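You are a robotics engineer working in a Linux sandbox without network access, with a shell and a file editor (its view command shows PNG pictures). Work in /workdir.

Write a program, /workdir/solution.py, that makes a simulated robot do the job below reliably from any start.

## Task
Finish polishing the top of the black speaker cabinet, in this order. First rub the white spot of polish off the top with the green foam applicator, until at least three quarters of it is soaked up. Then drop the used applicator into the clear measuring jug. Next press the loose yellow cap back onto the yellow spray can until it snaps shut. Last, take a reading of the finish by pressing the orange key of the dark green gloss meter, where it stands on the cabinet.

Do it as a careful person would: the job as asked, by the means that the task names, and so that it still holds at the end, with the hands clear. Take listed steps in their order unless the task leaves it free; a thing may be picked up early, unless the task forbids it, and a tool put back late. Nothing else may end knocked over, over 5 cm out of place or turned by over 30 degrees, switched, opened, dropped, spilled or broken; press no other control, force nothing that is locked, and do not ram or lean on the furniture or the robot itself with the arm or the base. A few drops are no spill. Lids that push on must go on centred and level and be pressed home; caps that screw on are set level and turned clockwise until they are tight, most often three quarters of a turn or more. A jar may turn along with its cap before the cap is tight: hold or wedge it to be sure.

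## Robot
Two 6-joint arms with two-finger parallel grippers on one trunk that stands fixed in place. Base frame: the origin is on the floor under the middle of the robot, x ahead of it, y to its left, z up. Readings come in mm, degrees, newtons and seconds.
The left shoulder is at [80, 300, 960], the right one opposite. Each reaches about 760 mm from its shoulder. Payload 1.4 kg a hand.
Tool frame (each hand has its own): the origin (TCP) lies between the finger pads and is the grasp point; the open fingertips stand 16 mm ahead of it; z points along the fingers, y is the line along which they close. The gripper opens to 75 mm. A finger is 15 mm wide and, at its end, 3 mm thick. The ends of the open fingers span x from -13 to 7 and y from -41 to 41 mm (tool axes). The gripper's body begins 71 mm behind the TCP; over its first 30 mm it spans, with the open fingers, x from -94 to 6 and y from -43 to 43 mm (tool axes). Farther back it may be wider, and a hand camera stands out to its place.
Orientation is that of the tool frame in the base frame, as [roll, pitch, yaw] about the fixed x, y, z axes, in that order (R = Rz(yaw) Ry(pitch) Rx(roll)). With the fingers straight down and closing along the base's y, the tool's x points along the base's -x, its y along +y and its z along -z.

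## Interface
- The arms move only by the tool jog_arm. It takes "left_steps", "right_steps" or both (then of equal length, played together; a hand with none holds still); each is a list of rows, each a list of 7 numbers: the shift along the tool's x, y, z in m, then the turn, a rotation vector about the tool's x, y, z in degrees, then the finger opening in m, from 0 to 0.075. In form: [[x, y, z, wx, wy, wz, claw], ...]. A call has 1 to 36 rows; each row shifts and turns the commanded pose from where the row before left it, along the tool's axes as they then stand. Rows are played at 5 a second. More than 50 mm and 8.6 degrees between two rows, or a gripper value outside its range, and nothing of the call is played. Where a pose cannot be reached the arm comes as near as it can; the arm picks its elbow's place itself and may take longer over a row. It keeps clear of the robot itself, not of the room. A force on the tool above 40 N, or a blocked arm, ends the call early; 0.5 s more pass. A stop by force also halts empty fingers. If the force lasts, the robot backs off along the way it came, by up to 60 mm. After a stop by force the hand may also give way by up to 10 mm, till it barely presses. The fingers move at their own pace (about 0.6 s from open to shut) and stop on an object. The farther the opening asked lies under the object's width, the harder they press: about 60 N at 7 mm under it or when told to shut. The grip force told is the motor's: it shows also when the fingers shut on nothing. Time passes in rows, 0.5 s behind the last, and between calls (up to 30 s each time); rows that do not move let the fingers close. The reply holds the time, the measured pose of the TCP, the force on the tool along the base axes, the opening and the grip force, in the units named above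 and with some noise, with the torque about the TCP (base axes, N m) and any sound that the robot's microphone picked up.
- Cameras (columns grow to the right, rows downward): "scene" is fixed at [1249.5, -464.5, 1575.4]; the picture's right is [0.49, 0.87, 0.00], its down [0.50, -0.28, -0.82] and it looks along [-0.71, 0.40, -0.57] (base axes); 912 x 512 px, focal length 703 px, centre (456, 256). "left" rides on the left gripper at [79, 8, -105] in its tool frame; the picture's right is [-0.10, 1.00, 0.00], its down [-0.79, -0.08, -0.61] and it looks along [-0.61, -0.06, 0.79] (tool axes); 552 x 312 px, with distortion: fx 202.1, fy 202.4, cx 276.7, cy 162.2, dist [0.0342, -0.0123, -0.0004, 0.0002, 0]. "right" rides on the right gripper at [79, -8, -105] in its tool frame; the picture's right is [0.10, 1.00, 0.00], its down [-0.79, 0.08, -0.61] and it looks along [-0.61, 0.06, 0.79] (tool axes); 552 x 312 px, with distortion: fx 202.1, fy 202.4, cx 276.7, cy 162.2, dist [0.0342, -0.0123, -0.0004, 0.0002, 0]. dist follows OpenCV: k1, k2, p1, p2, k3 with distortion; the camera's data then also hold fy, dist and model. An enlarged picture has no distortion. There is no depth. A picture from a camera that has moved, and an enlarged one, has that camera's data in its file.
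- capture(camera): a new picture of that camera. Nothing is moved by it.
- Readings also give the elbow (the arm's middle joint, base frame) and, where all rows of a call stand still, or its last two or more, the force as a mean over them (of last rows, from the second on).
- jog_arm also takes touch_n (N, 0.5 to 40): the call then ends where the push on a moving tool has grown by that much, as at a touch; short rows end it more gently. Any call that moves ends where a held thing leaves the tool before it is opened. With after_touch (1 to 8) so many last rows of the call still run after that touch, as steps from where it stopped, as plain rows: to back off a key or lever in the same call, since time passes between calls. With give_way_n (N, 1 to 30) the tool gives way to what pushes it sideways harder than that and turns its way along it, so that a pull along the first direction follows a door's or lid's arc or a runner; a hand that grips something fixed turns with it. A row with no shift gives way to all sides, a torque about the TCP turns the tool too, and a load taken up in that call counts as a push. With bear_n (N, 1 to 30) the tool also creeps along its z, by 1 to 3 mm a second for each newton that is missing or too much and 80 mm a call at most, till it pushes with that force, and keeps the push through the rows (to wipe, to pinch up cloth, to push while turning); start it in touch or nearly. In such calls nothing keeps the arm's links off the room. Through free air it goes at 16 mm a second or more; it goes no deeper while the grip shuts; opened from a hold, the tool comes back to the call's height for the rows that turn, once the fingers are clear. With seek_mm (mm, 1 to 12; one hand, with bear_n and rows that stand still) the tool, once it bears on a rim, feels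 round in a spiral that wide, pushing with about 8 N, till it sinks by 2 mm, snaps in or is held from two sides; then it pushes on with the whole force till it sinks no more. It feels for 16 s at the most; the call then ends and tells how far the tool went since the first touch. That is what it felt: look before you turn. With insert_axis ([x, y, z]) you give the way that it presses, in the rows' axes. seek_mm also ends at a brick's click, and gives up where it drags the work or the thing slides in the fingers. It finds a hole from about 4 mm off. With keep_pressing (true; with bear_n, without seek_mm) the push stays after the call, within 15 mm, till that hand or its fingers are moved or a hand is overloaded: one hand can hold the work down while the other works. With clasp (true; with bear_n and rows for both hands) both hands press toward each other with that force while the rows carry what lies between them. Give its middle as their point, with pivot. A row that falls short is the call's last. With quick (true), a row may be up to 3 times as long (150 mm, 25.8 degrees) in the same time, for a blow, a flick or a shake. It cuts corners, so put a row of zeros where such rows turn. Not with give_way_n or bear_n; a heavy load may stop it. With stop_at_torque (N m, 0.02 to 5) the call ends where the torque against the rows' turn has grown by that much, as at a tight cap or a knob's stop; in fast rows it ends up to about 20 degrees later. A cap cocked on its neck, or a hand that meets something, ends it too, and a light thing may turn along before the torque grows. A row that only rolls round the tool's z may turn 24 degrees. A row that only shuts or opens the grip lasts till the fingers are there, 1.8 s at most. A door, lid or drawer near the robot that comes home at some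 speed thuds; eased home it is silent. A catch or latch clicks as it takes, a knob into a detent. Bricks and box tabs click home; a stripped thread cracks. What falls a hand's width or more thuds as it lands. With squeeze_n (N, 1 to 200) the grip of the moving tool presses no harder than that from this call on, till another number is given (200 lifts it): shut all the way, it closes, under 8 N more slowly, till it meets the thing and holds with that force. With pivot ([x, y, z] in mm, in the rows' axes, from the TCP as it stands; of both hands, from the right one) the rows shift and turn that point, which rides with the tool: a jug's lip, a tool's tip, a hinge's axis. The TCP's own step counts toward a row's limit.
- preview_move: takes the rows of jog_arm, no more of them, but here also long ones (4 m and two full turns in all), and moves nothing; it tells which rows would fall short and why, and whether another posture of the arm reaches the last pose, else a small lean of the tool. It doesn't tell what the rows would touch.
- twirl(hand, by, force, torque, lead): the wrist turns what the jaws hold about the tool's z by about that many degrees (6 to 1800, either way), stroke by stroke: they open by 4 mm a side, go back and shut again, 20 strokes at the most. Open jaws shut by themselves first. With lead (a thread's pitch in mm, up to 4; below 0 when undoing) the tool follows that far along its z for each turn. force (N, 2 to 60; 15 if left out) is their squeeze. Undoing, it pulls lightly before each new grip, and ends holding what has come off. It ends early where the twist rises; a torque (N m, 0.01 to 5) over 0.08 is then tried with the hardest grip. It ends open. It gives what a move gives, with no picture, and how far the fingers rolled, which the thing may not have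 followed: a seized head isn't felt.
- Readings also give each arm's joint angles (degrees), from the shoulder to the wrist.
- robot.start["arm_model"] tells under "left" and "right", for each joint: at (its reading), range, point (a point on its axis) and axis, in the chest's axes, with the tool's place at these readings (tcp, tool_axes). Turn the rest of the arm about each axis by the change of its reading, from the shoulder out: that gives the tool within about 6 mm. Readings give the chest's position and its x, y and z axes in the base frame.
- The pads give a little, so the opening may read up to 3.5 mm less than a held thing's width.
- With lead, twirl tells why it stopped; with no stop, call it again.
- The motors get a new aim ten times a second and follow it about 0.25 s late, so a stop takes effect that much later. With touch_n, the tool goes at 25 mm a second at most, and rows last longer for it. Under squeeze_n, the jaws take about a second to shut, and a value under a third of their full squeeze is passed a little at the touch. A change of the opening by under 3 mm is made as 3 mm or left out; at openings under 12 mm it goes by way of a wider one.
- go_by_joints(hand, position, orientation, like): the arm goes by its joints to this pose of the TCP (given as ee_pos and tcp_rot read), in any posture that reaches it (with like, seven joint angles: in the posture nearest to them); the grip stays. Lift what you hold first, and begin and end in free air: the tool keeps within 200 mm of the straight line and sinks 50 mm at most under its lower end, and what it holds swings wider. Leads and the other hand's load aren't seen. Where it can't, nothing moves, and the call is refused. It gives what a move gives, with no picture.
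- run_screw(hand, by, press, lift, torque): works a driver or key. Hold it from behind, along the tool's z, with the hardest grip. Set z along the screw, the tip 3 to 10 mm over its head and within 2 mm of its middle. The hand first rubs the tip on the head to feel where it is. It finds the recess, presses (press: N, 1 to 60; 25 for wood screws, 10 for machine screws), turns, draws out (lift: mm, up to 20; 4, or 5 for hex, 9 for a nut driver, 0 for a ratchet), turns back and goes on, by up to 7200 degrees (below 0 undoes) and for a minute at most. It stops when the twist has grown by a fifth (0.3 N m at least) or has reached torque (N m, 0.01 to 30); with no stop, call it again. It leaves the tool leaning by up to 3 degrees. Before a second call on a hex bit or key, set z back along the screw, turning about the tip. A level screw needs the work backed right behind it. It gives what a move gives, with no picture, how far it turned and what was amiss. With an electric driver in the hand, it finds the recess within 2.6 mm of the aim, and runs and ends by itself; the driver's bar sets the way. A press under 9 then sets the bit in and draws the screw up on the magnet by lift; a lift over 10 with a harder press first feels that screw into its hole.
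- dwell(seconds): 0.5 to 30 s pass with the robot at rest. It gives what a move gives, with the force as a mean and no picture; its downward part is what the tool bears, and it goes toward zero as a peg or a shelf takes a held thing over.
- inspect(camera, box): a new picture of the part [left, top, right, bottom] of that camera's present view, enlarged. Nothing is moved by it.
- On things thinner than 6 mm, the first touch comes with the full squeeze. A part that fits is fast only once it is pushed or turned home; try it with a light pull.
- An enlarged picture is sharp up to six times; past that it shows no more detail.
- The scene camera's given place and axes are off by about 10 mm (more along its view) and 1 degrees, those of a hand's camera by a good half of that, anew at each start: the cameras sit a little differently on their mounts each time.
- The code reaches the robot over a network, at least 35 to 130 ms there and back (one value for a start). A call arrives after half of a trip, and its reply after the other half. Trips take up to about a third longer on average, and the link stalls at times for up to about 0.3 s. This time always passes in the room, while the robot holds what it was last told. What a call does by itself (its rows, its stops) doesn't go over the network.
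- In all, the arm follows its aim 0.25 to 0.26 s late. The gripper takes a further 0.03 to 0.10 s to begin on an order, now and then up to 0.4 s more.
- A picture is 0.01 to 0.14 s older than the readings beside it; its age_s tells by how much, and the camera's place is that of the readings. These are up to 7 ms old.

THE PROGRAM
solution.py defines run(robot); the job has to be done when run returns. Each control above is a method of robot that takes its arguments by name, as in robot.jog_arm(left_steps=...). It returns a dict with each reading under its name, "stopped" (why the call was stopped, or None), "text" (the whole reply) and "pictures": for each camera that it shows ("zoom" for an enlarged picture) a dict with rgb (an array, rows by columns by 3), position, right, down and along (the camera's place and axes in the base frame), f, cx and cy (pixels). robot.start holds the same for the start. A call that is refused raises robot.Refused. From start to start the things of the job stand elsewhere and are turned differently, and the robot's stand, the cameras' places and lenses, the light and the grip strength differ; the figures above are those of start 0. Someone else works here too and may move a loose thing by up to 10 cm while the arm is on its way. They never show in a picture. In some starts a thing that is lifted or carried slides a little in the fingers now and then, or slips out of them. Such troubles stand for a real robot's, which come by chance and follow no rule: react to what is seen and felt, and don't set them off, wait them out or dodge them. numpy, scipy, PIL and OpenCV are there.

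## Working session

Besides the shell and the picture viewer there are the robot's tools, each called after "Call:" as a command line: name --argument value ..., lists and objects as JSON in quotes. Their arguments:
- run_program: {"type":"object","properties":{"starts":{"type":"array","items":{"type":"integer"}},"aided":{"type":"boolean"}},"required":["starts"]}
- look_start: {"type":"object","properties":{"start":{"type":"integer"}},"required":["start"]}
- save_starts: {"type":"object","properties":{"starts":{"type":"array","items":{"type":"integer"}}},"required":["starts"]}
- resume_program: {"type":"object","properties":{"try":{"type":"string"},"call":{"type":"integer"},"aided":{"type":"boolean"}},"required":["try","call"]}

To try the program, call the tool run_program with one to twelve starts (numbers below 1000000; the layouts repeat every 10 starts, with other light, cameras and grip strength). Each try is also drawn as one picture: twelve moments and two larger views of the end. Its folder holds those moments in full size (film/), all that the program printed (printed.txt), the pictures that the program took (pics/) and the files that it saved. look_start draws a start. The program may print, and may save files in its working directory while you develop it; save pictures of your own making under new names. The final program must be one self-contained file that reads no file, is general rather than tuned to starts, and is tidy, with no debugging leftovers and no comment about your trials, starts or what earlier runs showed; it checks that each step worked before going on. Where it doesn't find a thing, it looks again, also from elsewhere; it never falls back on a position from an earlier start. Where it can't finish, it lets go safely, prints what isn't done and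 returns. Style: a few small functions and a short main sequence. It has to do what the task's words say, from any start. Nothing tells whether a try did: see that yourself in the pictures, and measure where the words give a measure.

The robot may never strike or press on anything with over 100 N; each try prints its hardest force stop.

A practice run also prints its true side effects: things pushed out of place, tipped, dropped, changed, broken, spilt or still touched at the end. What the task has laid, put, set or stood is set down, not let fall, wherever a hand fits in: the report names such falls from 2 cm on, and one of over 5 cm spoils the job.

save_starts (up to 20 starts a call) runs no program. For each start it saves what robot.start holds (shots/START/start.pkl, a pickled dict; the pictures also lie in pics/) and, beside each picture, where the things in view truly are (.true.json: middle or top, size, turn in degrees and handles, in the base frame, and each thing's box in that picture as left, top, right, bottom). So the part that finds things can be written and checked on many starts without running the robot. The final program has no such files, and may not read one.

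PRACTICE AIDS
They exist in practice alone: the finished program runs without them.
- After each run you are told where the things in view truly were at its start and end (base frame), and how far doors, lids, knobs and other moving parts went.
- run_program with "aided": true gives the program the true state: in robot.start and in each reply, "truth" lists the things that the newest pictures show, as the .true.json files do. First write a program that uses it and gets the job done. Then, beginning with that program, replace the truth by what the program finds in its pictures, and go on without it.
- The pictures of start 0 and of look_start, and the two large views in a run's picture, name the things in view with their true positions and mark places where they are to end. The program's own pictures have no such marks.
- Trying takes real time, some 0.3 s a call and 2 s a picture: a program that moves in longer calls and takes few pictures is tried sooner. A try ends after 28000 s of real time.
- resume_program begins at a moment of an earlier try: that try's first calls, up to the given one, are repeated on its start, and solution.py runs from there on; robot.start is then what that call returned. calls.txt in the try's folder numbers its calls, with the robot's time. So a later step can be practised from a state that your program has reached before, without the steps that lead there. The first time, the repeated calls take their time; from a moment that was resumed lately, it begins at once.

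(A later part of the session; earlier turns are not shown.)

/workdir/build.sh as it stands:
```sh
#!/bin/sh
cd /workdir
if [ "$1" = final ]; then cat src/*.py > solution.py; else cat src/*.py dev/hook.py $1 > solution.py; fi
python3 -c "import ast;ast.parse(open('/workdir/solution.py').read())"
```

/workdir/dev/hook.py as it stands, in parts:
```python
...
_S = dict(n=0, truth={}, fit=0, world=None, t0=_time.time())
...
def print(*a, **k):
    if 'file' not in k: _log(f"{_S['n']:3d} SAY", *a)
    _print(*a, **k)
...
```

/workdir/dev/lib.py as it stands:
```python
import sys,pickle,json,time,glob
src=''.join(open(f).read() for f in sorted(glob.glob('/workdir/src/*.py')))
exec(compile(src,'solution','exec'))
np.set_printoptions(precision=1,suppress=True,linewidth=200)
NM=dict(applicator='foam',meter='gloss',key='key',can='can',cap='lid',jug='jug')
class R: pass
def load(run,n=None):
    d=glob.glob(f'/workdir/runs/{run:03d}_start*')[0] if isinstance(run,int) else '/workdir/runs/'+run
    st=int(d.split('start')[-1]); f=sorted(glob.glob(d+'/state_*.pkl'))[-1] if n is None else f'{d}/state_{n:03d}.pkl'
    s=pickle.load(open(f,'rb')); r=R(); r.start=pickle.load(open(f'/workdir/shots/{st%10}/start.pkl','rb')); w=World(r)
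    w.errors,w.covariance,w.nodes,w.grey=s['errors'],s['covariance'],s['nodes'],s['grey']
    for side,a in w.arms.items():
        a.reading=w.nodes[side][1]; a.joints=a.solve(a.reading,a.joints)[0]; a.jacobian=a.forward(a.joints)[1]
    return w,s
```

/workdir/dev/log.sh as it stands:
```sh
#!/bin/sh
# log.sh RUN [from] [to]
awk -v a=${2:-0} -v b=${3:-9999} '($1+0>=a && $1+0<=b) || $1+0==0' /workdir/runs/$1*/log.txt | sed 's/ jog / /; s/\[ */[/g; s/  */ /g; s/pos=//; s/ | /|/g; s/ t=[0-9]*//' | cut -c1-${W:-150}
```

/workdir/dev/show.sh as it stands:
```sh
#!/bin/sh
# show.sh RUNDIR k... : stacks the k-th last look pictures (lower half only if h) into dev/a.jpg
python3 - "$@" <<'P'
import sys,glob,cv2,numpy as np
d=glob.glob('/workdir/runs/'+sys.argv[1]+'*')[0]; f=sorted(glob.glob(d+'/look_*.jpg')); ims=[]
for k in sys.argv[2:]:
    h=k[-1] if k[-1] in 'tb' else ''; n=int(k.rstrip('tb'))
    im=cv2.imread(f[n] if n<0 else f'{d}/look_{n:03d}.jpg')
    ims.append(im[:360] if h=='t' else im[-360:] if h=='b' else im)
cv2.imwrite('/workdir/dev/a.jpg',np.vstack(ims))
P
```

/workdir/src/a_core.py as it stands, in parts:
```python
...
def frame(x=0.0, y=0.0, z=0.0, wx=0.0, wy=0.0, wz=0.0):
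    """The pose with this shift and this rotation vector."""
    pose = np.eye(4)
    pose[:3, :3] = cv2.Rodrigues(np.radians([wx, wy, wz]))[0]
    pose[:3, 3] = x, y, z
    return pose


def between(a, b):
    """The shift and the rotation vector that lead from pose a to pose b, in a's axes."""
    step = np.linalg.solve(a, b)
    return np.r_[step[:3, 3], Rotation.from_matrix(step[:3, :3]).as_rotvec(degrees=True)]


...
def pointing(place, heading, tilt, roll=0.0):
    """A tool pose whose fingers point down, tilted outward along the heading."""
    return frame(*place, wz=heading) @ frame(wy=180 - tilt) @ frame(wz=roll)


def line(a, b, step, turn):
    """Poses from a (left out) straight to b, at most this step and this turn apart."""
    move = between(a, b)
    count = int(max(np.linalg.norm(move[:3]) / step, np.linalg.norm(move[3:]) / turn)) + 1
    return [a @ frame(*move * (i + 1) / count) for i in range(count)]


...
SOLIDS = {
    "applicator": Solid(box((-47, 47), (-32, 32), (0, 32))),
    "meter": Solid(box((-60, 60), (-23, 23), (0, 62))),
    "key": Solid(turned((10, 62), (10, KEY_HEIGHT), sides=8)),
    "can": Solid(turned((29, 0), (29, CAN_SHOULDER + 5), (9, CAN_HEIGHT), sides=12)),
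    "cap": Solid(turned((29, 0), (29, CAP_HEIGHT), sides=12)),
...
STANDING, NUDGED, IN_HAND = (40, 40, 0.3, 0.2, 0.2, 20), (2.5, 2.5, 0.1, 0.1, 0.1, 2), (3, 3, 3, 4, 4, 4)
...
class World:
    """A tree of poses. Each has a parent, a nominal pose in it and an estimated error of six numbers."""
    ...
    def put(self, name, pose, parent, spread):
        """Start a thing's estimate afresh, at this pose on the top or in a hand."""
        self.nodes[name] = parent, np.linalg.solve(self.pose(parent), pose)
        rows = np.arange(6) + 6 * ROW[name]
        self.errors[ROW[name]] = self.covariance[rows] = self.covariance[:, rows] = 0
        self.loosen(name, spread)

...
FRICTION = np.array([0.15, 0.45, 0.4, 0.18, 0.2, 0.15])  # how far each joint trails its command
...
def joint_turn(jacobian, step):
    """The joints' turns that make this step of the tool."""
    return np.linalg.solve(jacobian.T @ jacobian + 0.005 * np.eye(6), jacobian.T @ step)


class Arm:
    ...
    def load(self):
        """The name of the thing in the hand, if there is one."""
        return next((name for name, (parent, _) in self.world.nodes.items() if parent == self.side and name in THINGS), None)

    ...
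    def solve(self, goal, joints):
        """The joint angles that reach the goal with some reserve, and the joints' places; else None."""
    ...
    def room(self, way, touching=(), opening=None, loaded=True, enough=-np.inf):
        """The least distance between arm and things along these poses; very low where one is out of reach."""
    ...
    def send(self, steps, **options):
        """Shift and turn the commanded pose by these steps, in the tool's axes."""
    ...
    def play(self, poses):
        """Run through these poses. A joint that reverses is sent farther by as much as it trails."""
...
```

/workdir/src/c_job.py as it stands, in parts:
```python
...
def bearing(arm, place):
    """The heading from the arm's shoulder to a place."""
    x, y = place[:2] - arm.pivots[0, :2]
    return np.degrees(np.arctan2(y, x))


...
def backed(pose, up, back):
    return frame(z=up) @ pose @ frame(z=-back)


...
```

```bash
cd /workdir; for d in runs/015_*; do echo $d $(grep -h "CHECK\|real time" $d/log.txt | tr '\n' ' ' | sed 's/CHECK //g'); done; W=190 dev/log.sh 015_start13 30 189 | grep -v "settle<"
```

```text
runs/015_start0 47 polish_left 0.0 65 green_in_jug 774.0 real time 504
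runs/015_start11 51 polish_left 0.0 71 green_in_jug 765.0 real time 514
runs/015_start13 50 polish_left 0.18 68 polish_left 0.04 90 green_in_jug 2054.25 real time 626
runs/015_start16 49 polish_left 0.0 69 green_in_jug 900.0 real time 508
runs/015_start2 45 polish_left 0.0 64 green_in_jug 1122.75 real time 488
runs/015_start3 49 polish_left 0.0 71 green_in_jug 1037.25 real time 497
runs/015_start4 51 polish_left 0.0 69 green_in_jug 3042.0 real time 486
runs/015_start5 53 polish_left 0.0 71 green_in_jug 2769.75 real time 362
runs/015_start6 55 polish_left 0.0 74 green_in_jug 3172.5 real time 499
runs/015_start7 49 polish_left 0.0 69 green_in_jug 1116.0 real time 501
runs/015_start8 49 polish_left 0.0 69 green_in_jug 1167.75 real time 510
runs/015_start9 48 polish_left 0.0 67 green_in_jug 1620.0 real time 508
 31 l n=2 set_grip<take<wipe_spot<<lambda> {'squeeze_n': 9} [590.7 121.3 775.8] F=[1.9 -2. 0.6] w=47.5 g=6.3 
 32 l n=4 take<wipe_spot<<lambda> [590.5 118.9 805.3] F=[6.4 -2.6 -4.5] w=47.2 g=5.7 
 36 LOOK app 0.94 [0,-7,3]|met 0.94 [-2,-7,4]|key 0.97 [-2,-7,4]|can 0.88 [-1,-7,4]|cap 1.00 [-1,-8,4]|jug* 1 [1,-6,4] top 754.0
 37 l n=9 travel<wipe_spot<<lambda> [594.1 -10.4 821.9] F=[-10.6 7.4 0.3] w=47.2 g=5.2 
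 39 l n=2 pressing<wipe_spot<<lambda> [590.5 -11.2 775.5] F=[-6.5 6.2 4. ] w=47.2 g=6.2 
 40 l n=2 pressing<wipe_spot<<lambda> [590.6 -11.6 774. ] F=[-5.3 3.6 4.1] w=47.5 g=6.2 
 41 l n=2 pressing<wipe_spot<<lambda> [591.2 -10.4 773. ] F=[-4.5 3. 5.3] w=47.5 g=6.7 
 42 l n=36 wipe_spot<<lambda> [582.2 -24.6 772. ] F=[-8.9 4.5 5.5] w=47.5 g=6.2 
 43 l n=36 wipe_spot<<lambda> [587.2 -25.9 771.8] F=[-9.4 3.3 5.5] w=47.5 g=5.9 
 44 l n=3 pressing<wipe_spot<<lambda> [594.4 -21.6 777.4] F=[-7.8 4.3 1.3] w=47.2 g=5.9 
 45 l n=6 wipe_spot<<lambda> [568.4 -8.8 859.3] F=[8.2 -5. -1.1] w=47.2 g=5.7 
 47 LOOK app 0.94 [-2,-6,1]|met 0.85 [-1,-7,4]|key 1.00 [-1,-8,4]|can 0.87 [-1,-7,4]|cap 0.89 [-1,-8,4]|jug* 1 [2,-6,4] top 753.7
 50 CHECK polish_left 0.18
 50 SAY setback: too much polish is left
 51 l n=3 [567.3 -9.4 904.1] F=[-2.7 3.1 -2.3] w=47.2 g=6.2 
 55 LOOK app 0.95 [-1,-6,0]|met 0.86 [-1,-7,3]|key 0.99 [-1,-8,4]|can 0.87 [-1,-7,3]|cap 0.90 [-1,-8,3]|jug* 1 [1,-5,3] top 753.2
 56 l n=6 travel<wipe_spot<<lambda> [591.8 -12.7 825.2] F=[5.9 -5.3 -0.1] w=47.2 g=6.2 
 58 l n=2 pressing<wipe_spot<<lambda> [587.4 -9.2 776.6] F=[0.3 -0.4 4. ] w=47.2 g=5.9 
 59 l n=2 pressing<wipe_spot<<lambda> [587.2 -8.7 773.8] F=[-2.2 1.1 4.2] w=47.5 g=6.2 
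 60 l n=36 wipe_spot<<lambda> [586.9 -19.9 773.7] F=[-9.6 4.6 4.7] w=47.2 g=6.0 
 61 l n=36 wipe_spot<<lambda> [589.3 -21.5 773.6] F=[-13.4 7. 6.1] w=47.2 g=5.8 
 62 l n=2 pressing<wipe_spot<<lambda> [595.6 -19.3 777.1] F=[-8.4 4.2 1.4] w=47.2 g=6.3 
 63 l n=6 wipe_spot<<lambda> [566. -10.2 865.3] F=[7.6 -5.3 -0.3] w=47.2 g=5.8 
 65 LOOK app 0.96 [-1,-6,0]|met 0.84 [-1,-7,3]|key 0.99 [-1,-8,4]|can 0.87 [-1,-7,3]|cap 0.89 [0,-8,3]|jug* 1 [1,-5,3] top 753.2
 68 CHECK polish_left 0.04
 72 LOOK app 0.94 [-1,-6,0]|met 0.86 [-1,-7,3]|key 0.95 [-1,-8,4]|can 0.87 [-1,-7,3]|cap 0.89 [0,-8,3]|jug* 1 [2,-6,3] top 753.2
 73 l n=2 travel<drop_applicator [567.2 -8.4 907.9] F=[10.9 -9.3 2.3] w=47.2 g=5.6 
 74 l n=27 travel<drop_applicator [590.7 260.4 1030.4] F=[4.5 0.8 0.8] w=47.2 g=5.6 
 75 l n=2 travel<drop_applicator [590.9 259.6 992. ] F=[8.1 2.8 1.5] w=47.2 g=5.6 
 79 LOOK app 0.98 [0,-4,0]|met 1.00 [0,-8,4]|key 1.00 [0,-8,4]|can 0.87 [0,-8,4]|cap 1.00 [0,-9,4]|jug* 1 [2,-7,4] top 753.9
 82 l n=2 set_grip<drop_applicator [590.5 255.8 937.2] F=[-0.3 0.4 0.4] w=75.1 g=0.0 ['heard: thud']
 83 l n=3 drop_applicator [591.6 255.7 998.7] F=[1.4 1.2 -1.6] w=75.1 g=0.0 
 84 l n=4 travel<stand_back<drop_applicator [530.5 260.4 1001.1] F=[6.8 1.3 0.2] w=75.1 g=0.0 
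 85 l n=27 travel<stand_back<drop_applicator [491. 258. 1004.8] F=[5.7 0.1 1.5] w=75.1 g=0.0 
 86 l n=4 travel<stand_back<drop_applicator [551. 252.9 1010.6] F=[-10.2 1.5 -4.9] w=75.1 g=0.0 
 90 LOOK app 0.13 [-8,-13,4]|met 0.89 [0,-8,4]|key 1.00 [0,-9,5]|can 0.88 [0,-8,4]|cap 0.99 [0,-9,4]|jug* 1 [1,-6,4] top 754.3
 90 CHECK green_in_jug 2054.25
 91 l n=9 travel<stand_back<drop_applicator [423. 265.3 1004.9] F=[5. 0.1 3.6] w=75.1 g=0.0 
 92 r n=2 set_grip<take<cap_can [396.3 -240.9 991.2] F=[1.1 -0.1 0.3] w=75.1 g=0.1 
 93 r n=9 travel<close_in<take [569.1 -251.1 991.3] F=[-9.4 0. -3.3] w=75.1 g=0.1 
 94 r n=9 travel<close_in<take [621.7 -245.8 857. ] F=[-16.3 -1.6 -1.2] w=75.1 g=0.1 
 98 LOOK app 0.14 [-4,-11,3]|met 0.93 [1,-7,3]|key 1.00 [1,-7,4]|can 0.88 [1,-7,3]|cap 1.00 [2,-8,3]|jug* 1 [5,-4,3] top 753.5
104 LOOK app 0.12 [-4,-11,3]|met 0.90 [2,-6,3]|key 1.00 [2,-7,3]|can 0.88 [2,-6,3]|cap 1.00 [2,-8,2]|jug* 1 [5,-4,3] top 752.8
106 SAY setback: the right arm was stopped (stopped in row 1 (right hand): the force on the tool passed its limit at 40 N (the readings are from after the stop); the commanded pose is now th
107 r n=3 [647.3 -245.2 813.9] F=[-5.1 0.4 0.7] w=75.1 g=0.1 
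108 r n=2 set_grip<take<cap_can [649.3 -244.9 818.4] F=[-2.8 0.9 -0.4] w=75.1 g=0.1 
109 r n=3 travel<close_in<take [629. -248.1 851.3] F=[-0.4 0.8 -1.7] w=75.1 g=0.1 
113 LOOK app 0.12 [-5,-12,3]|met 0.66 [2,-6,3]|key 0.65 [2,-7,4]|can 0.90 [2,-6,3]|cap 0.62 [2,-7,3]|jug* 1 [4,-5,3] top 753.0
119 LOOK app 0.12 [-4,-11,3]|met 0.91 [2,-6,3]|key 1.00 [2,-7,4]|can 0.88 [2,-6,3]|cap 1.00 [2,-8,2]|jug* 1 [5,-4,3] top 753.0
127 r n=2 set_grip<take<cap_can {'squeeze_n': 18} [651.9 -245.2 773.5] F=[-4.3 -0.3 -0.1] w=53.2 g=15.5 
128 r n=4 take<cap_can [657.3 -243.7 834.5] F=[-4.2 -0.9 1.8] w=52.9 g=14.2 
132 LOOK app 0.12 [-5,-11,4]|met 0.77 [2,-6,4]|key* 0.56 [2,-6,4]|can 0.87 [2,-6,4]|cap 0.91 [3,-1,16]|jug* 1 [4,-4,4] top 753.7
133 r n=9 travel<cap_can [621.1 -246.7 918.7] F=[-4.7 -0.6 -0.1] w=52.9 g=14.2 
134 r n=9 travel<cap_can [512.3 -209.6 984.9] F=[10.8 0.4 4.1] w=55.1 g=18.7 
138 LOOK app 0.07 [-5,-12,3]|met 0.97 [2,-6,3]|key 1.00 [2,-6,4]|can 0.87 [2,-6,3]|cap 0.91 [2,-5,4]|jug* 1 [4,-5,3] top 753.2
144 LOOK app 0.07 [-4,-11,3]|met 0.97 [2,-6,3]|key 0.96 [3,-6,4]|can 0.90 [3,-6,3]|cap 0.90 [2,-6,4]|jug* 1 [5,-4,3] top 753.3
149 LOOK app 0.07 [-4,-11,2]|met 0.93 [2,-6,2]|key 0.80 [2,-6,4]|can 0.92 [2,-6,2]|cap 0.88 [2,-5,3]|jug* 1 [5,-4,2] top 752.5
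152 r n=2 set_grip<cap_can {'squeeze_n': 45} [510.3 -205.8 936.2] F=[2. 0.4 0.4] w=55.6 g=39.9 
153 r n=2 pressing<cap_can [510.1 -205.7 935.2] F=[4.7 0.1 3.1] w=55.6 g=39.9 
154 r n=2 pressing<cap_can [509.9 -205.7 934.7] F=[1.9 -0.1 4.5] w=55.6 g=39.9 
155 r n=2 pressing<cap_can [509.3 -205.7 934.6] F=[-3.2 -1.2 1.4] w=55.6 g=40.0 
156 r n=2 pressing<cap_can [509.3 -205.2 934.1] F=[-2.9 -1.8 5.1] w=55.6 g=39.1 
157 r n=2 pressing<cap_can [509.3 -205.1 932.8] F=[3.4 0.3 9. ] w=55.6 g=40.2 
158 r n=2 pressing<cap_can [509. -205.1 932.6] F=[4.2 0.7 11.1] w=55.6 g=39.8 
159 r n=2 pressing<cap_can [507.8 -204.8 932.3] F=[1.7 0. 12.5] w=55.6 g=39.7 ['heard: snap']
160 r n=6 pressing<cap_can [507.4 -204.1 934.3] F=[3.7 1.1 0.5] w=55.6 g=39.8 
161 r n=2 set_grip<cap_can [507. -204.3 933.8] F=[2.9 0.9 0.3] w=74.5 g=0.0 
162 r n=5 cap_can [494.8 -206.5 1010.4] F=[-1.4 0. -2.7] w=74.5 g=0.2 
163 r n=2 set_grip<take_reading {'squeeze_n': 20} [495.1 -206.6 1014.9] F=[0.6 1. 0.2] w=0.0 g=15.6 
164 r n=3 travel<close_in<take_reading [495.1 -207.2 1054.1] F=[-7.4 -1.6 -5. ] w=0.0 g=15.1 
165 r n=12 travel<close_in<take_reading [616.7 -140. 929.7] F=[-14. -4.5 -3.6] w=0.0 g=16.0 
166 r n=3 travel<close_in<take_reading [617.8 -133.9 887.9] F=[10.3 3.8 1. ] w=0.0 g=15.5 
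170 LOOK app 0.15 [-3,-10,2]|met 0.99 [3,-6,2]|key 1.00 [3,-6,4]|can nan [2,-5,2]|cap 0.97 [2,-5,2]|jug* 1 [6,-3,2] top 752.4
175 LOOK app 0.14 [-3,-11,2]|met 0.98 [3,-6,2]|key 1.00 [3,-6,3]|can nan [2,-5,2]|cap 0.74 [2,-5,2]|jug* 1 [6,-4,2] top 752.2
182 r n=2 pressing<take_reading [621.5 -133.2 831. ] F=[2.2 0.6 2.3] w=0.0 g=15.2 
183 r n=2 pressing<take_reading [621.3 -133.2 828.4] F=[-0.2 -0.1 2.6] w=0.0 g=14.9 ['heard: click']
184 dwe r n=0 take_reading {'seconds': 0.5} [621.3 -133.2 828.3] F=[-1. 0.7 2.9] w=0.0 g=15.6 
185 r n=2 pressing<take_reading [622.2 -133.6 828.5] F=[-5.6 -1.4 1.2] w=0.0 g=15.4 
186 r n=4 take_reading [616.4 -134. 881.9] F=[-3.6 -1.3 -2.5] w=0.0 g=14.7 
187 r n=9 travel<stand_back<take_reading [559.1 -150.5 1026.4] F=[7.1 2. 2.4] w=0.0 g=16.0 
188 r n=9 travel<stand_back<take_reading [414.6 -191.4 995. ] F=[6.8 1.2 3.1] w=0.0 g=15.1 
188 SAY All four steps are done.
real time 626
```

```bash
cd /workdir && W=170 dev/log.sh 015_start13 98 127 | grep -v LOOK; grep -A14 "^106 " runs/015_start13/texts.txt | cut -c1-160 | grep -v left; dev/show.sh 015_start13 47t 65t 104 ; sed -n '105,108p' runs/015_start13/calls.txt | cut -c1-400
```

```text
 99 r n=6 settle<close_in<take [643.5 -245. 808.7] F=[8.1 1.6 -0.2] w=75.1 g=0.0 
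100 r n=1 settle<close_in<take<cap_can [640.5 -246.2 806.9] F=[-13.5 -1.1 -0.1] w=75.1 g=0.0 
105 r n=4 settle<close_in<take [656.6 -244.8 784.5] F=[-4. 0.4 2.9] w=75.1 g=0.0 
106 r n=1 settle<close_in<take<cap_can [652.4 -244.3 770.1] F=[-6.2 0.1 0.7] w=75.1 g=0.0 STOP stopped in row 1 (right hand): the force on the tool passed its limit at 40
106 SAY setback: the right arm was stopped (stopped in row 1 (right hand): the force on the tool passed its limit at 40 N (the readings are from after the stop); the comm
107 r n=3 [647.3 -245.2 813.9] F=[-5.1 0.4 0.7] w=75.1 g=0.1 
108 r n=2 set_grip<take<cap_can [649.3 -244.9 818.4] F=[-2.8 0.9 -0.4] w=75.1 g=0.1 
109 r n=3 travel<close_in<take [629. -248.1 851.3] F=[-0.4 0.8 -1.7] w=75.1 g=0.1 
114 r n=5 settle<close_in<take [640.1 -249. 818.2] F=[-6.2 0.1 0.9] w=75.1 g=0.1 
115 r n=1 settle<close_in<take<cap_can [641.9 -248.8 813.3] F=[-11.7 0.1 0.2] w=75.1 g=0.1 
120 r n=4 settle<close_in<take [649.7 -245.9 770.5] F=[-6.8 -1.4 2.3] w=75.1 g=0.1 
121 r n=1 settle<close_in<take<cap_can [653.4 -245.3 768.5] F=[-1.1 -0.4 -0.7] w=75.1 g=0.1 
122 r n=1 settle<close_in<take<cap_can [651.3 -245.2 772. ] F=[2.3 -0.7 -2.3] w=75.1 g=0.1 
123 r n=1 settle<close_in<take<cap_can [656. -245.1 783.5] F=[-3. -0.8 0. ] w=75.1 g=0.0 
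124 r n=1 settle<close_in<take<cap_can [649.6 -244.8 776.2] F=[-7.8 -0.7 0.8] w=75.1 g=0.1 
125 r n=1 settle<close_in<take<cap_can [655.7 -244.7 781.7] F=[0.1 0.1 -0.3] w=75.1 g=0.1 
126 r n=1 settle<close_in<take<cap_can [652.7 -244.9 776.7] F=[-10.7 -0.4 0.6] w=75.1 g=0.0 
127 r n=2 set_grip<take<cap_can {'squeeze_n': 18} [651.9 -245.2 773.5] F=[-4.3 -0.3 -0.1] w=53.2 g=15.5 
real time 626
106 clock: 138.1
right_ee_pos: [652.4, -244.3, 770.1]
right_tcp_rot: [178.0, 26.5, -160.6]
right_wrist_force: [-6.2, 0.1, 0.7]
right_wrist_torque: [-0.01, -0.03, 0.03]
right_gripper_width: 75.1
right_finger_force: 0.0
105 136.9 s jog_arm
106 138.1 s jog_arm
107 139.4 s jog_arm
108 140.4 s jog_arm
```

View /workdir/dev/a.jpg

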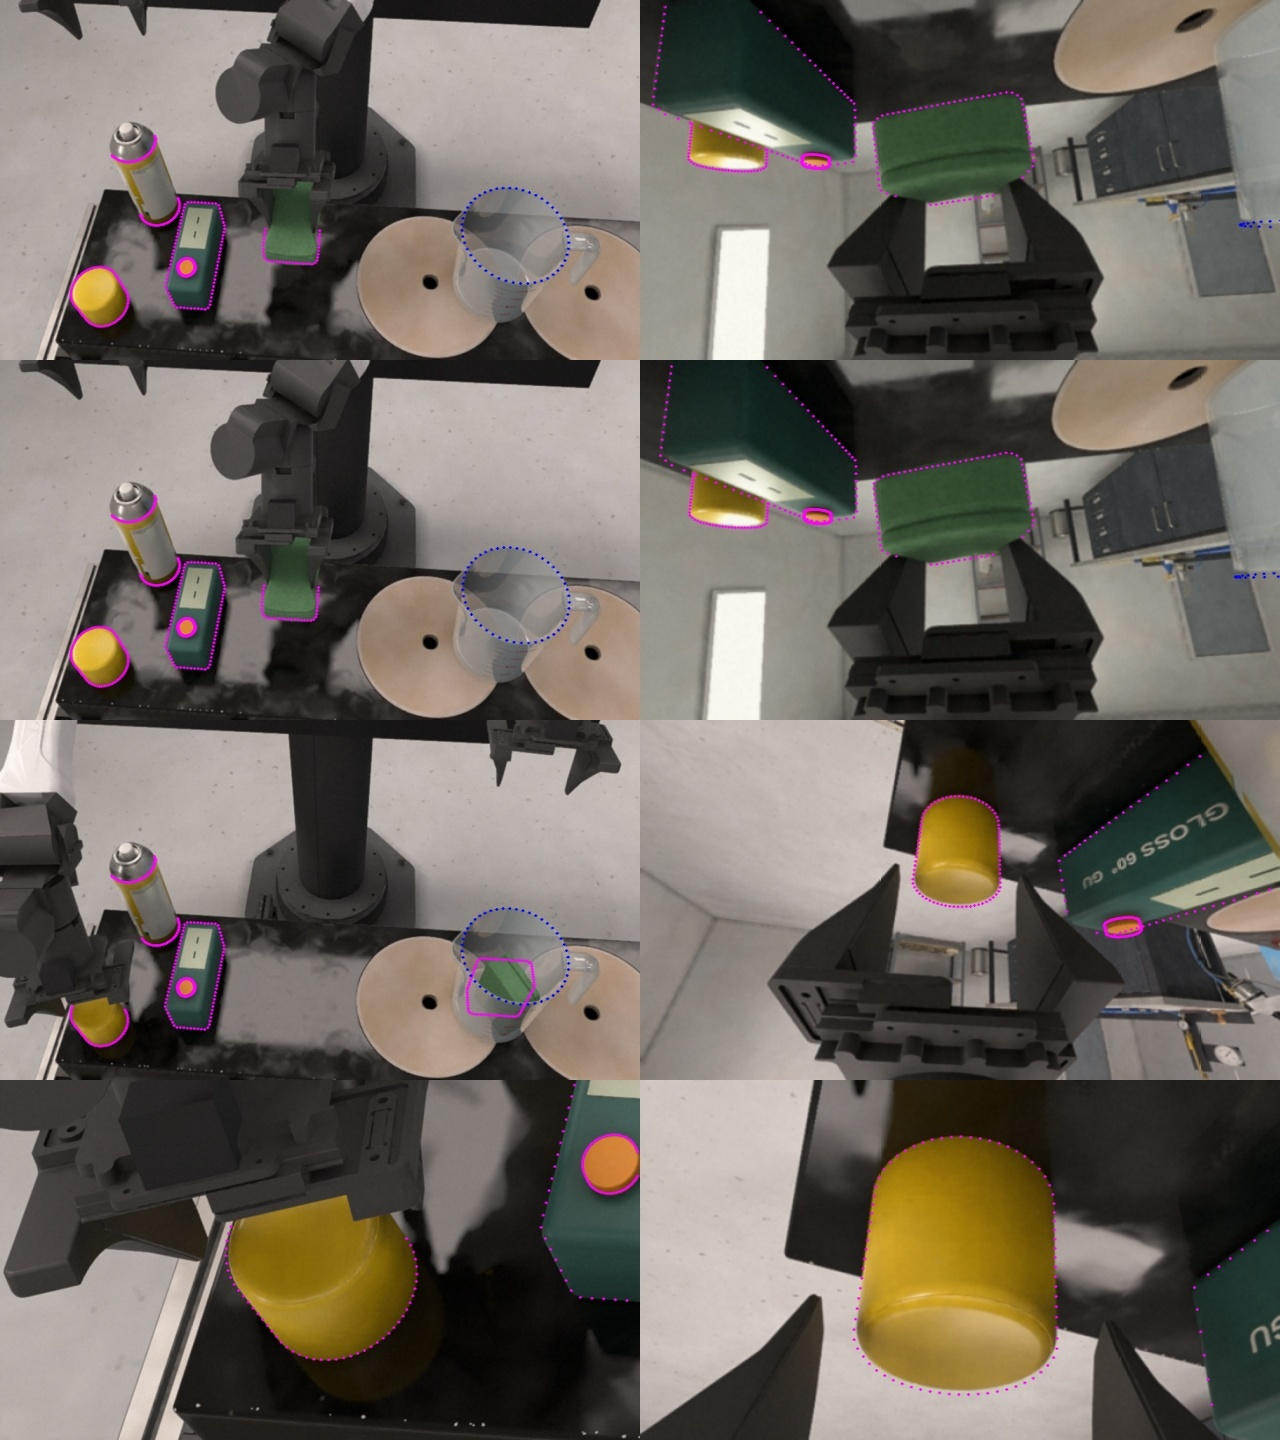

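```bash
cd /workdir && for n in 100 105 106 115 120 121 122 123 124 125 126; do echo -n "$n "; grep -A20 "^$n clock" runs/015_start13/texts.txt | grep -m1 "right_joint"; done; python3 - <<'P'
import pickle
s=pickle.load(open('shots/3/start.pkl','rb')); print(s['arm_model']['right'])
P
cat dev/t_fric.py | head -40; W=190 dev/log.sh 015_start7 70 100
```

```text
100 right_joint angles: [3.8, 70.4, 0.0, 34.7, 50.1, 81.2, -13.9]
105 right_joint angles: [3.9, 81.5, 0.0, 17.7, 54.9, 81.2, -13.9]
106 right_joint angles: [4.0, 78.7, 0.0, 26.6, 49.5, 81.3, -13.9]
115 right_joint angles: [3.6, 70.4, 0.0, 33.2, 51.3, 81.2, -14.0]
120 right_joint angles: [3.8, 81.6, 0.0, 20.3, 54.1, 81.3, -13.1]
121 right_joint angles: [3.8, 79.4, 0.0, 25.3, 49.9, 81.3, -12.6]
122 right_joint angles: [3.8, 77.4, 0.0, 28.8, 48.5, 81.6, -12.6]
123 right_joint angles: [3.8, 78.6, 0.0, 23.8, 51.4, 81.5, -12.9]
124 right_joint angles: [4.0, 77.0, 0.0, 28.5, 49.4, 81.8, -12.8]
125 right_joint angles: [3.9, 76.7, 0.0, 28.2, 48.5, 81.7, -13.1]
126 right_joint angles: [4.0, 78.3, 0.0, 26.0, 50.3, 81.7, -13.0]
{'at': [-0.22, 26.8, 0.0, 93.29, 60.04, 89.55, -0.21], 'range': [[-148.0, 173.0], [-88.0, 118.0], [0.0, 0.0], [2.0, 175.0], [-88.0, 88.0], [2.0, 178.0], [-118.0, 118.0]], 'point': [[60.0, -300.0, -40.9], [80.0, -300.1, 0.0], [80.0, -300.1, 0.0], [199.0, -300.5, 235.7], [441.1, -301.5, 164.8], [480.4, -301.6, 90.7], [440.8, -301.2, 55.5]], 'axis': [[0.0, 0.0, 1.0], [0.0039, 1.0, 0.0], [0.0, 0.0, 0.0], [0.0039, 1.0, 0.0], [0.0039, 1.0, 0.0], [-1.0, 0.0039, 0.0023], [-0.0022, 0.0079, -1.0]], 'slides': [False, False, False, False, False, False, False], 'tcp': [396.5, -300.2, -75.4], 'tool_axes': [[-1.0, 0.0003, 0.0022], [0.0003, 1.0, 0.0079], [-0.0022, 0.0079, -1.0]]}
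from lib import *
im=np.full((4*250,6*250,3),255,np.uint8); row=0
for st in (0,1):
    r=R(); r.start=pickle.load(open(f'/workdir/shots/{st}/start.pkl','rb')); w=World(r)
    D=pickle.load(open(f'runs/008_start{st}/fric.pkl','rb'))
    for side in ('left','right'):
        a=w.arms[side]; d=[e for e in D if e[0]==side][1:]
        lag=[];mv=[];q=[]
        for k,(s,cmd,rd,j,F) in enumerate(d):
            J=a.forward(j)[1]; lag.append(np.linalg.solve(J,between(rd,cmd)))
            mv.append(np.linalg.solve(J,between(d[k-1][2],rd)) if k else np.zeros(6))
        lag,mv=np.array(lag)[1:],np.array(mv)[1:]
        for j in range(6):
            ox,oy=j*250+125,row*250+125
            cv2.line(im,(ox-120,oy),(ox+120,oy),(200,200,200)); cv2.line(im,(ox,oy-120),(ox,oy+120),(200,200,200))
            for t in (-1,1): cv2.line(im,(ox-120,oy+t*50),(ox+120,oy+t*50),(230,230,230))
            for m,l in zip(mv[:,j],lag[:,j]): cv2.circle(im,(int(ox+np.clip(m,-3,3)*40),int(oy-l*50)),2,(0,0,200),-1)
        up=[np.median(lag[mv[:,j]>.25,j]) for j in range(6)]; dn=[np.median(lag[mv[:,j]<-.25,j]) for j in range(6)]
        np.set_printoptions(precision=2); print(st,side,'half band',(np.array(up)-dn)/2,'mid',(np.array(up)+dn)/2)
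        row+=1
print(np.round(J,1))
cv2.imwrite('dev/a.png',im)
 70 l n=9 travel<stand_back<drop_applicator [369.8 333.4 1003.1] F=[3.6 -0.5 2. ] w=74.9 g=0.1 
 71 r n=2 set_grip<take<cap_can [365.4 -174.2 1011.9] F=[1.4 1.4 0.9] w=74.9 g=0.0 
 72 r n=9 travel<close_in<take [516.3 -166.6 942.1] F=[-11.2 -0.3 -2.3] w=74.9 g=0.0 
 73 r n=6 travel<close_in<take [574.5 -151.8 862.3] F=[-13.4 -2.6 -0.6] w=74.9 g=0.0 
 77 LOOK app 0.01 [8,11,1]|met 0.92 [12,3,1]|key 1.00 [12,5,1]|can 0.24 [13,2,1]|cap 1.00 [13,3,0]|jug* 1 [8,4,1] top 750.5
 77 SAY setback: the cap is not where it was
 78 r n=3 [575.9 -151.4 902.9] F=[-5.3 -0.8 -4.2] w=74.9 g=0.1 
 79 r n=2 set_grip<take<cap_can [576.1 -151.5 903.2] F=[-0.4 -0.5 -2. ] w=74.9 g=0.0 
 80 r n=1 travel<close_in<take [580.1 -160.8 896. ] F=[4.3 1.3 0.5] w=74.9 g=0.0 
 81 r n=3 travel<close_in<take [585.3 -165.5 862.1] F=[-2.8 -0.7 3. ] w=74.9 g=0.0 
 85 LOOK app 0.01 [7,11,0]|met 0.88 [12,3,1]|key 1.00 [11,5,1]|can 0.32 [13,2,1]|cap 1.00 [13,3,0]|jug* 1 [7,4,0] top 750.4
 86 r n=6 settle<close_in<take [591.9 -158.1 807.3] F=[-3.1 -0.4 1.2] w=74.9 g=0.0 
 90 LOOK app 0.02 [6,10,2]|met 0.92 [12,3,2]|key 1.00 [11,4,2]|can 0.73 [13,2,2]|cap 1.00 [13,4,1]|jug* 1 [6,3,2] top 751.6
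 91 r n=4 settle<close_in<take [601.7 -137.8 777.6] F=[-9.6 -1.1 2.4] w=74.9 g=0.0 
 92 r n=1 settle<close_in<take<cap_can [602.9 -137.6 778.5] F=[-1.7 0.1 0.7] w=74.9 g=0.1 
 93 r n=1 settle<close_in<take<cap_can [603.1 -140.1 777.6] F=[-1.7 -0.2 1.2] w=74.9 g=0.0 
 94 r n=1 settle<close_in<take<cap_can [601.4 -140. 777.1] F=[1.1 0.8 1.2] w=74.9 g=0.1 
 95 r n=1 settle<close_in<take<cap_can [601.2 -139.8 776.9] F=[-0.6 -0.2 1.2] w=74.9 g=0.2 
 96 r n=1 settle<close_in<take<cap_can [600.3 -141.1 775.4] F=[-4.6 0. 1.3] w=74.9 g=0.1 
 97 r n=2 set_grip<take<cap_can {'squeeze_n': 18} [600.4 -141.2 775.5] F=[-3.2 0.3 1.5] w=53.0 g=14.3 
 98 r n=4 take<cap_can [600.3 -141.3 803.1] F=[0.7 0.7 -2.3] w=53.0 g=14.7 
real time 501
```

```bash
cd /workdir && cat > dev/t_room.py <<'P'
from lib import *
w,s=load('015_start5'); arm=w.arms['right']; arm.opening=75
print({n:w.place(n) for n in SOLIDS})
place=w.place('cap')+[0,0,32]
for op in (75,68):
  print('opening',op)
  for tilt in (12,20,28,36,44,50):
    row=[]
    for turn in range(-90,91,15):
        g=pointing(place,bearing(arm,place)+turn,tilt)
        q=arm.solve(g,arm.joints)
        row.append('   .   ' if q is None else '%3d/%3d'%(arm.room([g],touching=('cap','top'),opening=op),q[0][2]))
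    print(tilt,' '.join(row))
P
python3 dev/t_room.py; dev/show.sh 015_start5 -1 ; ls runs/015_start5/film
```

```text
{'applicator': array([508.5, 302.5, 809.5]), 'meter': array([526.5, -80.8, 757.4]), 'key': array([559.9, -80.4, 758.1]), 'can': array([ 491. , -185.3,  757.2]), 'cap': array([ 587.3, -191.5,  757.4]), 'jug': array([524.5, 302.5, 757.5])}
opening 75
12    .       .       .       .       .       .       .       .       .       .       .       .       .   
20    .     -4/ 26   7/ 40   0/ 47 -22/ 51 -26/ 54 -21/ 55   1/ 54   7/ 51  -4/ 47  -1/ 40   0/ 27    .   
28    .     -9/ 35   0/ 52   2/ 61 -21/ 68 -21/ 71 -17/ 73   4/ 71  -1/ 68 -10/ 61  -1/ 52   1/ 35    .   
36    .    -11/ 41  -8/ 61  -7/ 73 -18/ 80 -21/ 85 -17/ 86  -3/ 85  -8/ 80 -11/ 73  -1/ 61   0/ 41    .   
44    .    -16/ 44 -18/ 68 -11/ 82 -22/ 90 -25/ 95 -17/ 97 -11/ 95 -15/ 90 -10/ 82  -1/ 68   0/ 44    .   
50    .    -19/ 45 -21/ 72 -16/ 88 -21/ 97 -26/102 -25/104 -17/102 -20/ 97 -10/ 88  -1/ 72   1/ 45    .   
opening 68
12    .       .       .       .       .       .       .       .       .       .       .       .       .   
20    .     -2/ 26   7/ 40   0/ 47 -22/ 51 -26/ 54 -21/ 55   1/ 54   7/ 51  -2/ 47   1/ 40   4/ 27    .   
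28    .     -6/ 35  -1/ 52   2/ 61 -21/ 68 -21/ 71 -17/ 73   4/ 71   0/ 68  -6/ 61   1/ 52   5/ 35    .   
36    .     -8/ 41  -8/ 61  -7/ 73 -18/ 80 -21/ 85 -17/ 86  -3/ 85  -8/ 80  -8/ 73   1/ 61   4/ 41    .   
44    .    -16/ 44 -18/ 68 -11/ 82 -22/ 90 -25/ 95 -17/ 97 -11/ 95 -15/ 90  -7/ 82   1/ 68   4/ 44    .   
50    .    -19/ 45 -21/ 72 -16/ 88 -21/ 97 -26/102 -25/104 -17/102 -18/ 97  -7/ 88   1/ 72   4/ 45    .   
00_0s.png
01_6s.png
02_18s.png
03_25s.png
04_30s.png
05_41s.png
06_51s.png
07_73s.png
08_79s.png
09_86s.png
10_98s.png
11_101s.png
```

```bash
cd /workdir && cat > dev/t_room.py <<'P'
from lib import *
w,s=load('015_start5'); arm=w.arms['right']; arm.opening=75
w.errors[:]=0
for cx,cy in ((490,-130),(540,-130),(540,-30),(590,-130),(590,-80),(590,-30)):
  w.put('meter',frame(cx,cy,750),'top',NUDGED); w.put('key',frame(cx+33,cy,750),'top',NUDGED); w.put('cap',frame(cx+60,cy-110,750),'top',NUDGED)
  print(cx,cy)
  for dx in (-36,-55):
    row=[]
    for dy in (-75,-90,-105,-120,-135):
        w.put('can',frame(cx+dx,cy+dy,750),'top',NUDGED)
        place=w.place('cap')+[0,0,34]; best=(-99,)
        for tilt,turn,sh in product((16,20,24,28,32,36,44),range(-72,73,3),(0,4,-4)):
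            g=pointing(place,bearing(arm,place)+turn,tilt)@frame(y=sh)
            q=arm.solve(g,arm.joints)
            if q is None: continue
            r=min(arm.room([g],touching=('cap','top')),0.8*(q[0][2]-20))
            if r>best[0]: best=(r,tilt,turn,sh,q[0][2])
        row.append('%3d(t%d h%3d s%2d e%d)'%best if len(best)>1 else 'none')
    print('  ',dx,' '.join(row))
P
time python3 dev/t_room.py
```

```text
490 -130
   -36  20(t16 h 15 s-4 e70)  18(t16 h 21 s-4 e68)  17(t16 h 30 s-4 e67)  18(t16 h 39 s-4 e66)  19(t16 h 48 s-4 e64)
   -55  30(t16 h-72 s 4 e59)  30(t16 h-60 s 0 e64)  27(t16 h-54 s 4 e63)  27(t20 h 39 s-4 e72)  29(t20 h 45 s-4 e71)
540 -130
   -36  19(t20 h 12 s-4 e51)  15(t16 h 24 s 4 e39)  15(t20 h 27 s-4 e48)  16(t20 h 36 s-4 e45)  16(t20 h 45 s-4 e41)
   -55  29(t24 h 15 s-4 e61)  26(t24 h 24 s-4 e58)  24(t24 h 30 s-4 e57)  23(t24 h 36 s-4 e54)  25(t24 h 45 s 0 e52)
540 -30
   -36  16(t24 h  0 s-4 e50)  12(t20 h 12 s 4 e37)  11(t24 h 15 s-4 e48)  11(t24 h 24 s-4 e46)  13(t24 h 33 s-4 e42)
   -55  29(t44 h 57 s-4 e57)  25(t44 h 60 s-4 e52)  22(t24 h 21 s 0 e48)  21(t28 h 24 s-4 e56)  25(t28 h 33 s-4 e52)
590 -130
   -36  12(t28 h  6 s-4 e40)   9(t28 h 12 s-4 e39)   7(t28 h 21 s-4 e33)   4(t28 h 33 s 4 e28)   8(t28 h-24 s 4 e31)
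   -55  23(t32 h 12 s-4 e51)  21(t32 h 21 s-4 e48)  18(t32 h 27 s-4 e45)  16(t32 h 33 s 0 e43)  18(t36 h 39 s-4 e46)
590 -80
   -36  10(t44 h 54 s-4 e34)   8(t28 h  9 s-4 e30)   5(t28 h 18 s 0 e27)   4(t32 h-33 s 4 e31)   5(t32 h 33 s-4 e31)
   -55  22(t44 h 45 s-4 e50)  20(t32 h 15 s-4 e45)  18(t32 h 21 s-4 e43)  16(t36 h 27 s-4 e50)  17(t36 h 36 s-4 e42)
590 -30
   -36  10(t44 h 48 s-4 e35)   5(t32 h  0 s-4 e40)   4(t32 h  9 s-4 e36)   4(t32 h 18 s-4 e32)   2(t36 h-27 s 4 e41)
   -55  21(t44 h 39 s-4 e49)  17(t36 h  9 s-4 e51)  15(t36 h 15 s-4 e49)  16(t36 h 21 s-4 e46)  15(t36 h 30 s 0 e40)
real	4m47.746s
user	4m47.736s
sys	0m0.100s
```

```bash
cd /workdir && cat > dev/ends.py <<'P'
import sys,glob,cv2,numpy as np
ds=sorted(glob.glob(f'/workdir/runs/{sys.argv[1]}_*'),key=lambda d:int(d.split('start')[-1])); ims=[]
for d in ds:
    im=cv2.imread(d+'/end.jpg')
    if im is None: im=cv2.imread(sorted(glob.glob(d+'/film/*.png'))[-1])
    im=cv2.resize(im,(600,337),interpolation=cv2.INTER_AREA); cv2.putText(im,d.split('start')[-1],(5,25),0,0.9,(0,0,255),2); ims.append(im)
while len(ims)%3: ims.append(ims[0]*0)
cv2.imwrite('/workdir/dev/a.jpg',np.vstack([np.hstack(ims[i:i+3]) for i in range(0,len(ims),3)]),[1,92])
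P
python3 dev/ends.py 015
```

```text
(no output)
```

View /workdir/dev/a.jpg

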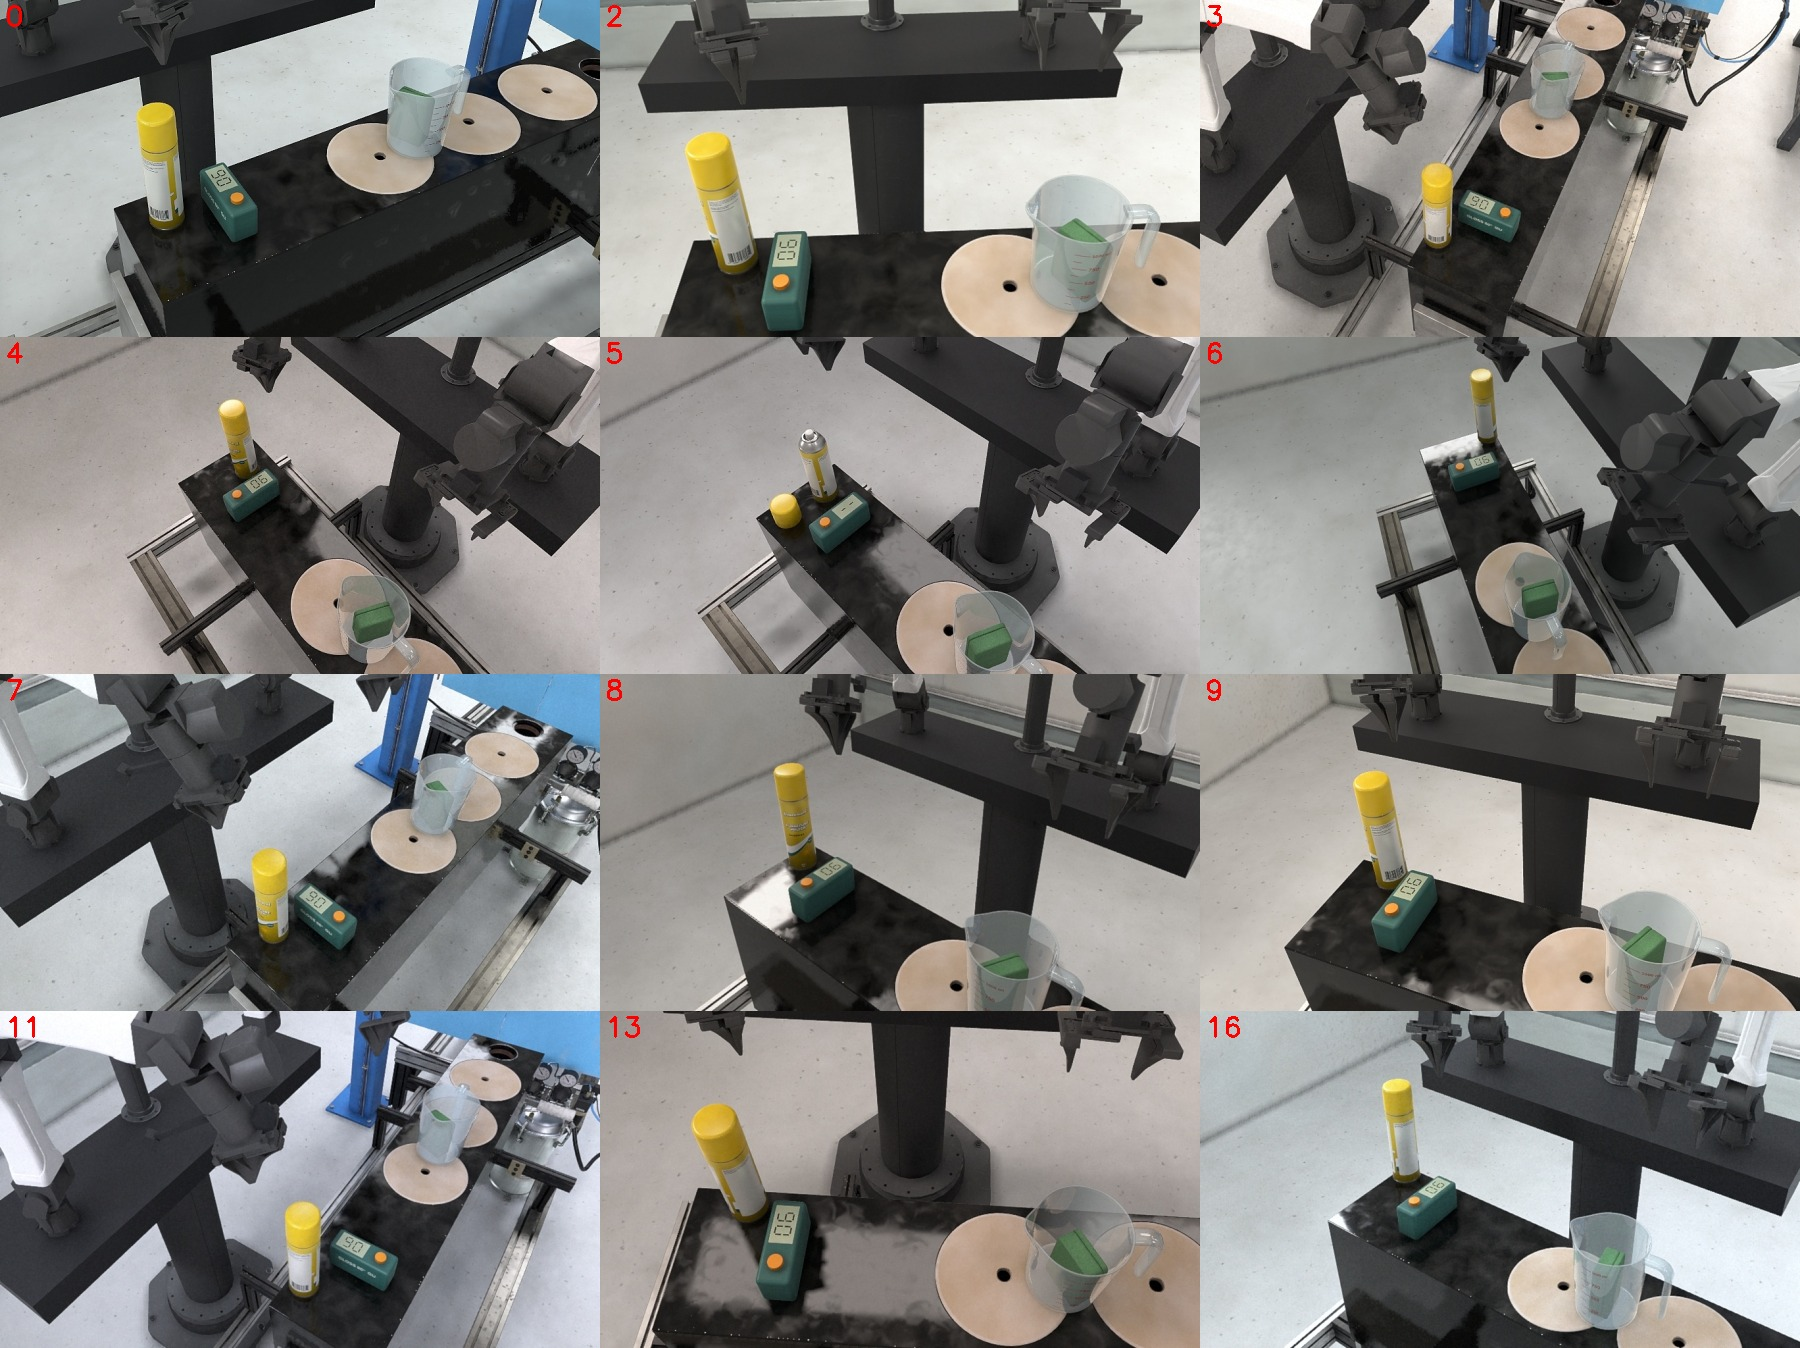

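```bash
cd /workdir && for d in runs/015_* runs/014_start[06]; do echo $d $(awk '$1>3 && $2=="LOOK"' $d/log.txt | grep -o "^ *[0-9]* \|\(app\|met\|key\|can\|cap\)\* [0-9.na]*" | tr '\n' ' ' | grep -o "[0-9]* *[a-z]*\* [0-9.na]*" | tr '\n' ';'); done; cat runs/015_start0/texts.txt | grep -v "^left_\|^right_\|clock\|^chest" | sort | uniq -c | sort -rn | head
```

```text
runs/015_start0
runs/015_start11
runs/015_start13 132 key* 0.56;
runs/015_start16
runs/015_start2
runs/015_start3 96 can* 0.50;
runs/015_start4
runs/015_start5
runs/015_start6
runs/015_start7
runs/015_start8
runs/015_start9
runs/014_start0
runs/014_start6 78 app* 0.57;
     32 right joints allow a turn about the tool's z of: [120.0, -120.0]
     12 right joints allow a turn about the tool's z of: [100.0, -130.0]
      6 left joints allow a turn about the tool's z of: [160.0, -80.0]
      6 left joints allow a turn about the tool's z of: [140.0, -100.0]
      5 left joints allow a turn about the tool's z of: [150.0, -80.0]
      4 right joints allow a turn about the tool's z of: [40.0, -50.0]
      3 left joints allow a turn about the tool's z of: [230.0, 0.0]
      3 left joints allow a turn about the tool's z of: [120.0, -120.0]
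      2 left joints allow a turn about the tool's z of: [130.0, -120.0]
      1 right joints allow a turn about the tool's z of: [60.0, -40.0]
```

```bash
cd /workdir && cat > dev/p_settle.py <<'P'

def _settle(arm, goal, within, lam, gain, ff, trace):
    arm.play(line(arm.pose, goal, 10, 3))
    W = np.array([1, 1, 1, 4, 4, 4])
    for _ in range(8):
        miss, before = between(arm.pose, goal), arm.reading
        trace.append((arm.pose - goal)[:3, 3])
        if np.linalg.norm(miss) < within: return
        J = arm.jacobian * W[:, None]
        turn = gain * np.linalg.solve(J.T @ J + lam ** 2 * np.eye(6), J.T @ (miss * W)) / max(1, np.linalg.norm(miss) / 12)
        extra = ff * np.clip(abs(turn) / 0.3, 0, 1) * (np.sign(turn) * FRICTION - arm.lag)
        step = arm.jacobian @ (turn + extra)
        arm.send([step])
        unmade = joint_turn(arm.jacobian, step - between(before, arm.reading))
        arm.lag = np.clip(arm.lag + unmade, -1.5 * FRICTION, 1.5 * FRICTION)
    trace.append((arm.pose - goal)[:3, 3])
def _run0(robot):
    global _S
    _S['box'] = [0, 0, 912, 512]
    world = World(robot); arm = world.arms['right']; out = {}
    arm.play([backed(arm.pose, 180, 0)])
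    rng = np.random.default_rng(0)
    for e in (28, 36, 48, 80):
        for rep in range(4):
            h = rng.uniform(-5, 30); t = rng.uniform(28, 44)
            for r in np.arange(800, 300, -1.):
                goal = pointing((80 + r, -250, 1000), h, t); q = arm.solve(goal, arm.joints)
                if q and q[0][2] >= e: break
            for k, par in enumerate([(0.01, .65, 0), (2, .8, 0), (2, .8, .6), (1, .8, .6), (1, .8, 1)]):
                arm.play(line(arm.pose, backed(goal, 60, 30), 60, 15)); arm.play(line(arm.pose, backed(goal, 30, 0), 10, 3))
                tr = []; _settle(arm, goal, 1.3, *par, tr); out.setdefault((e, par), []).append(np.array(tr))
    _pk.dump(out, open('settle.pkl', 'wb'))
P
./build.sh dev/p_settle.py
```

```text
(no output)
```

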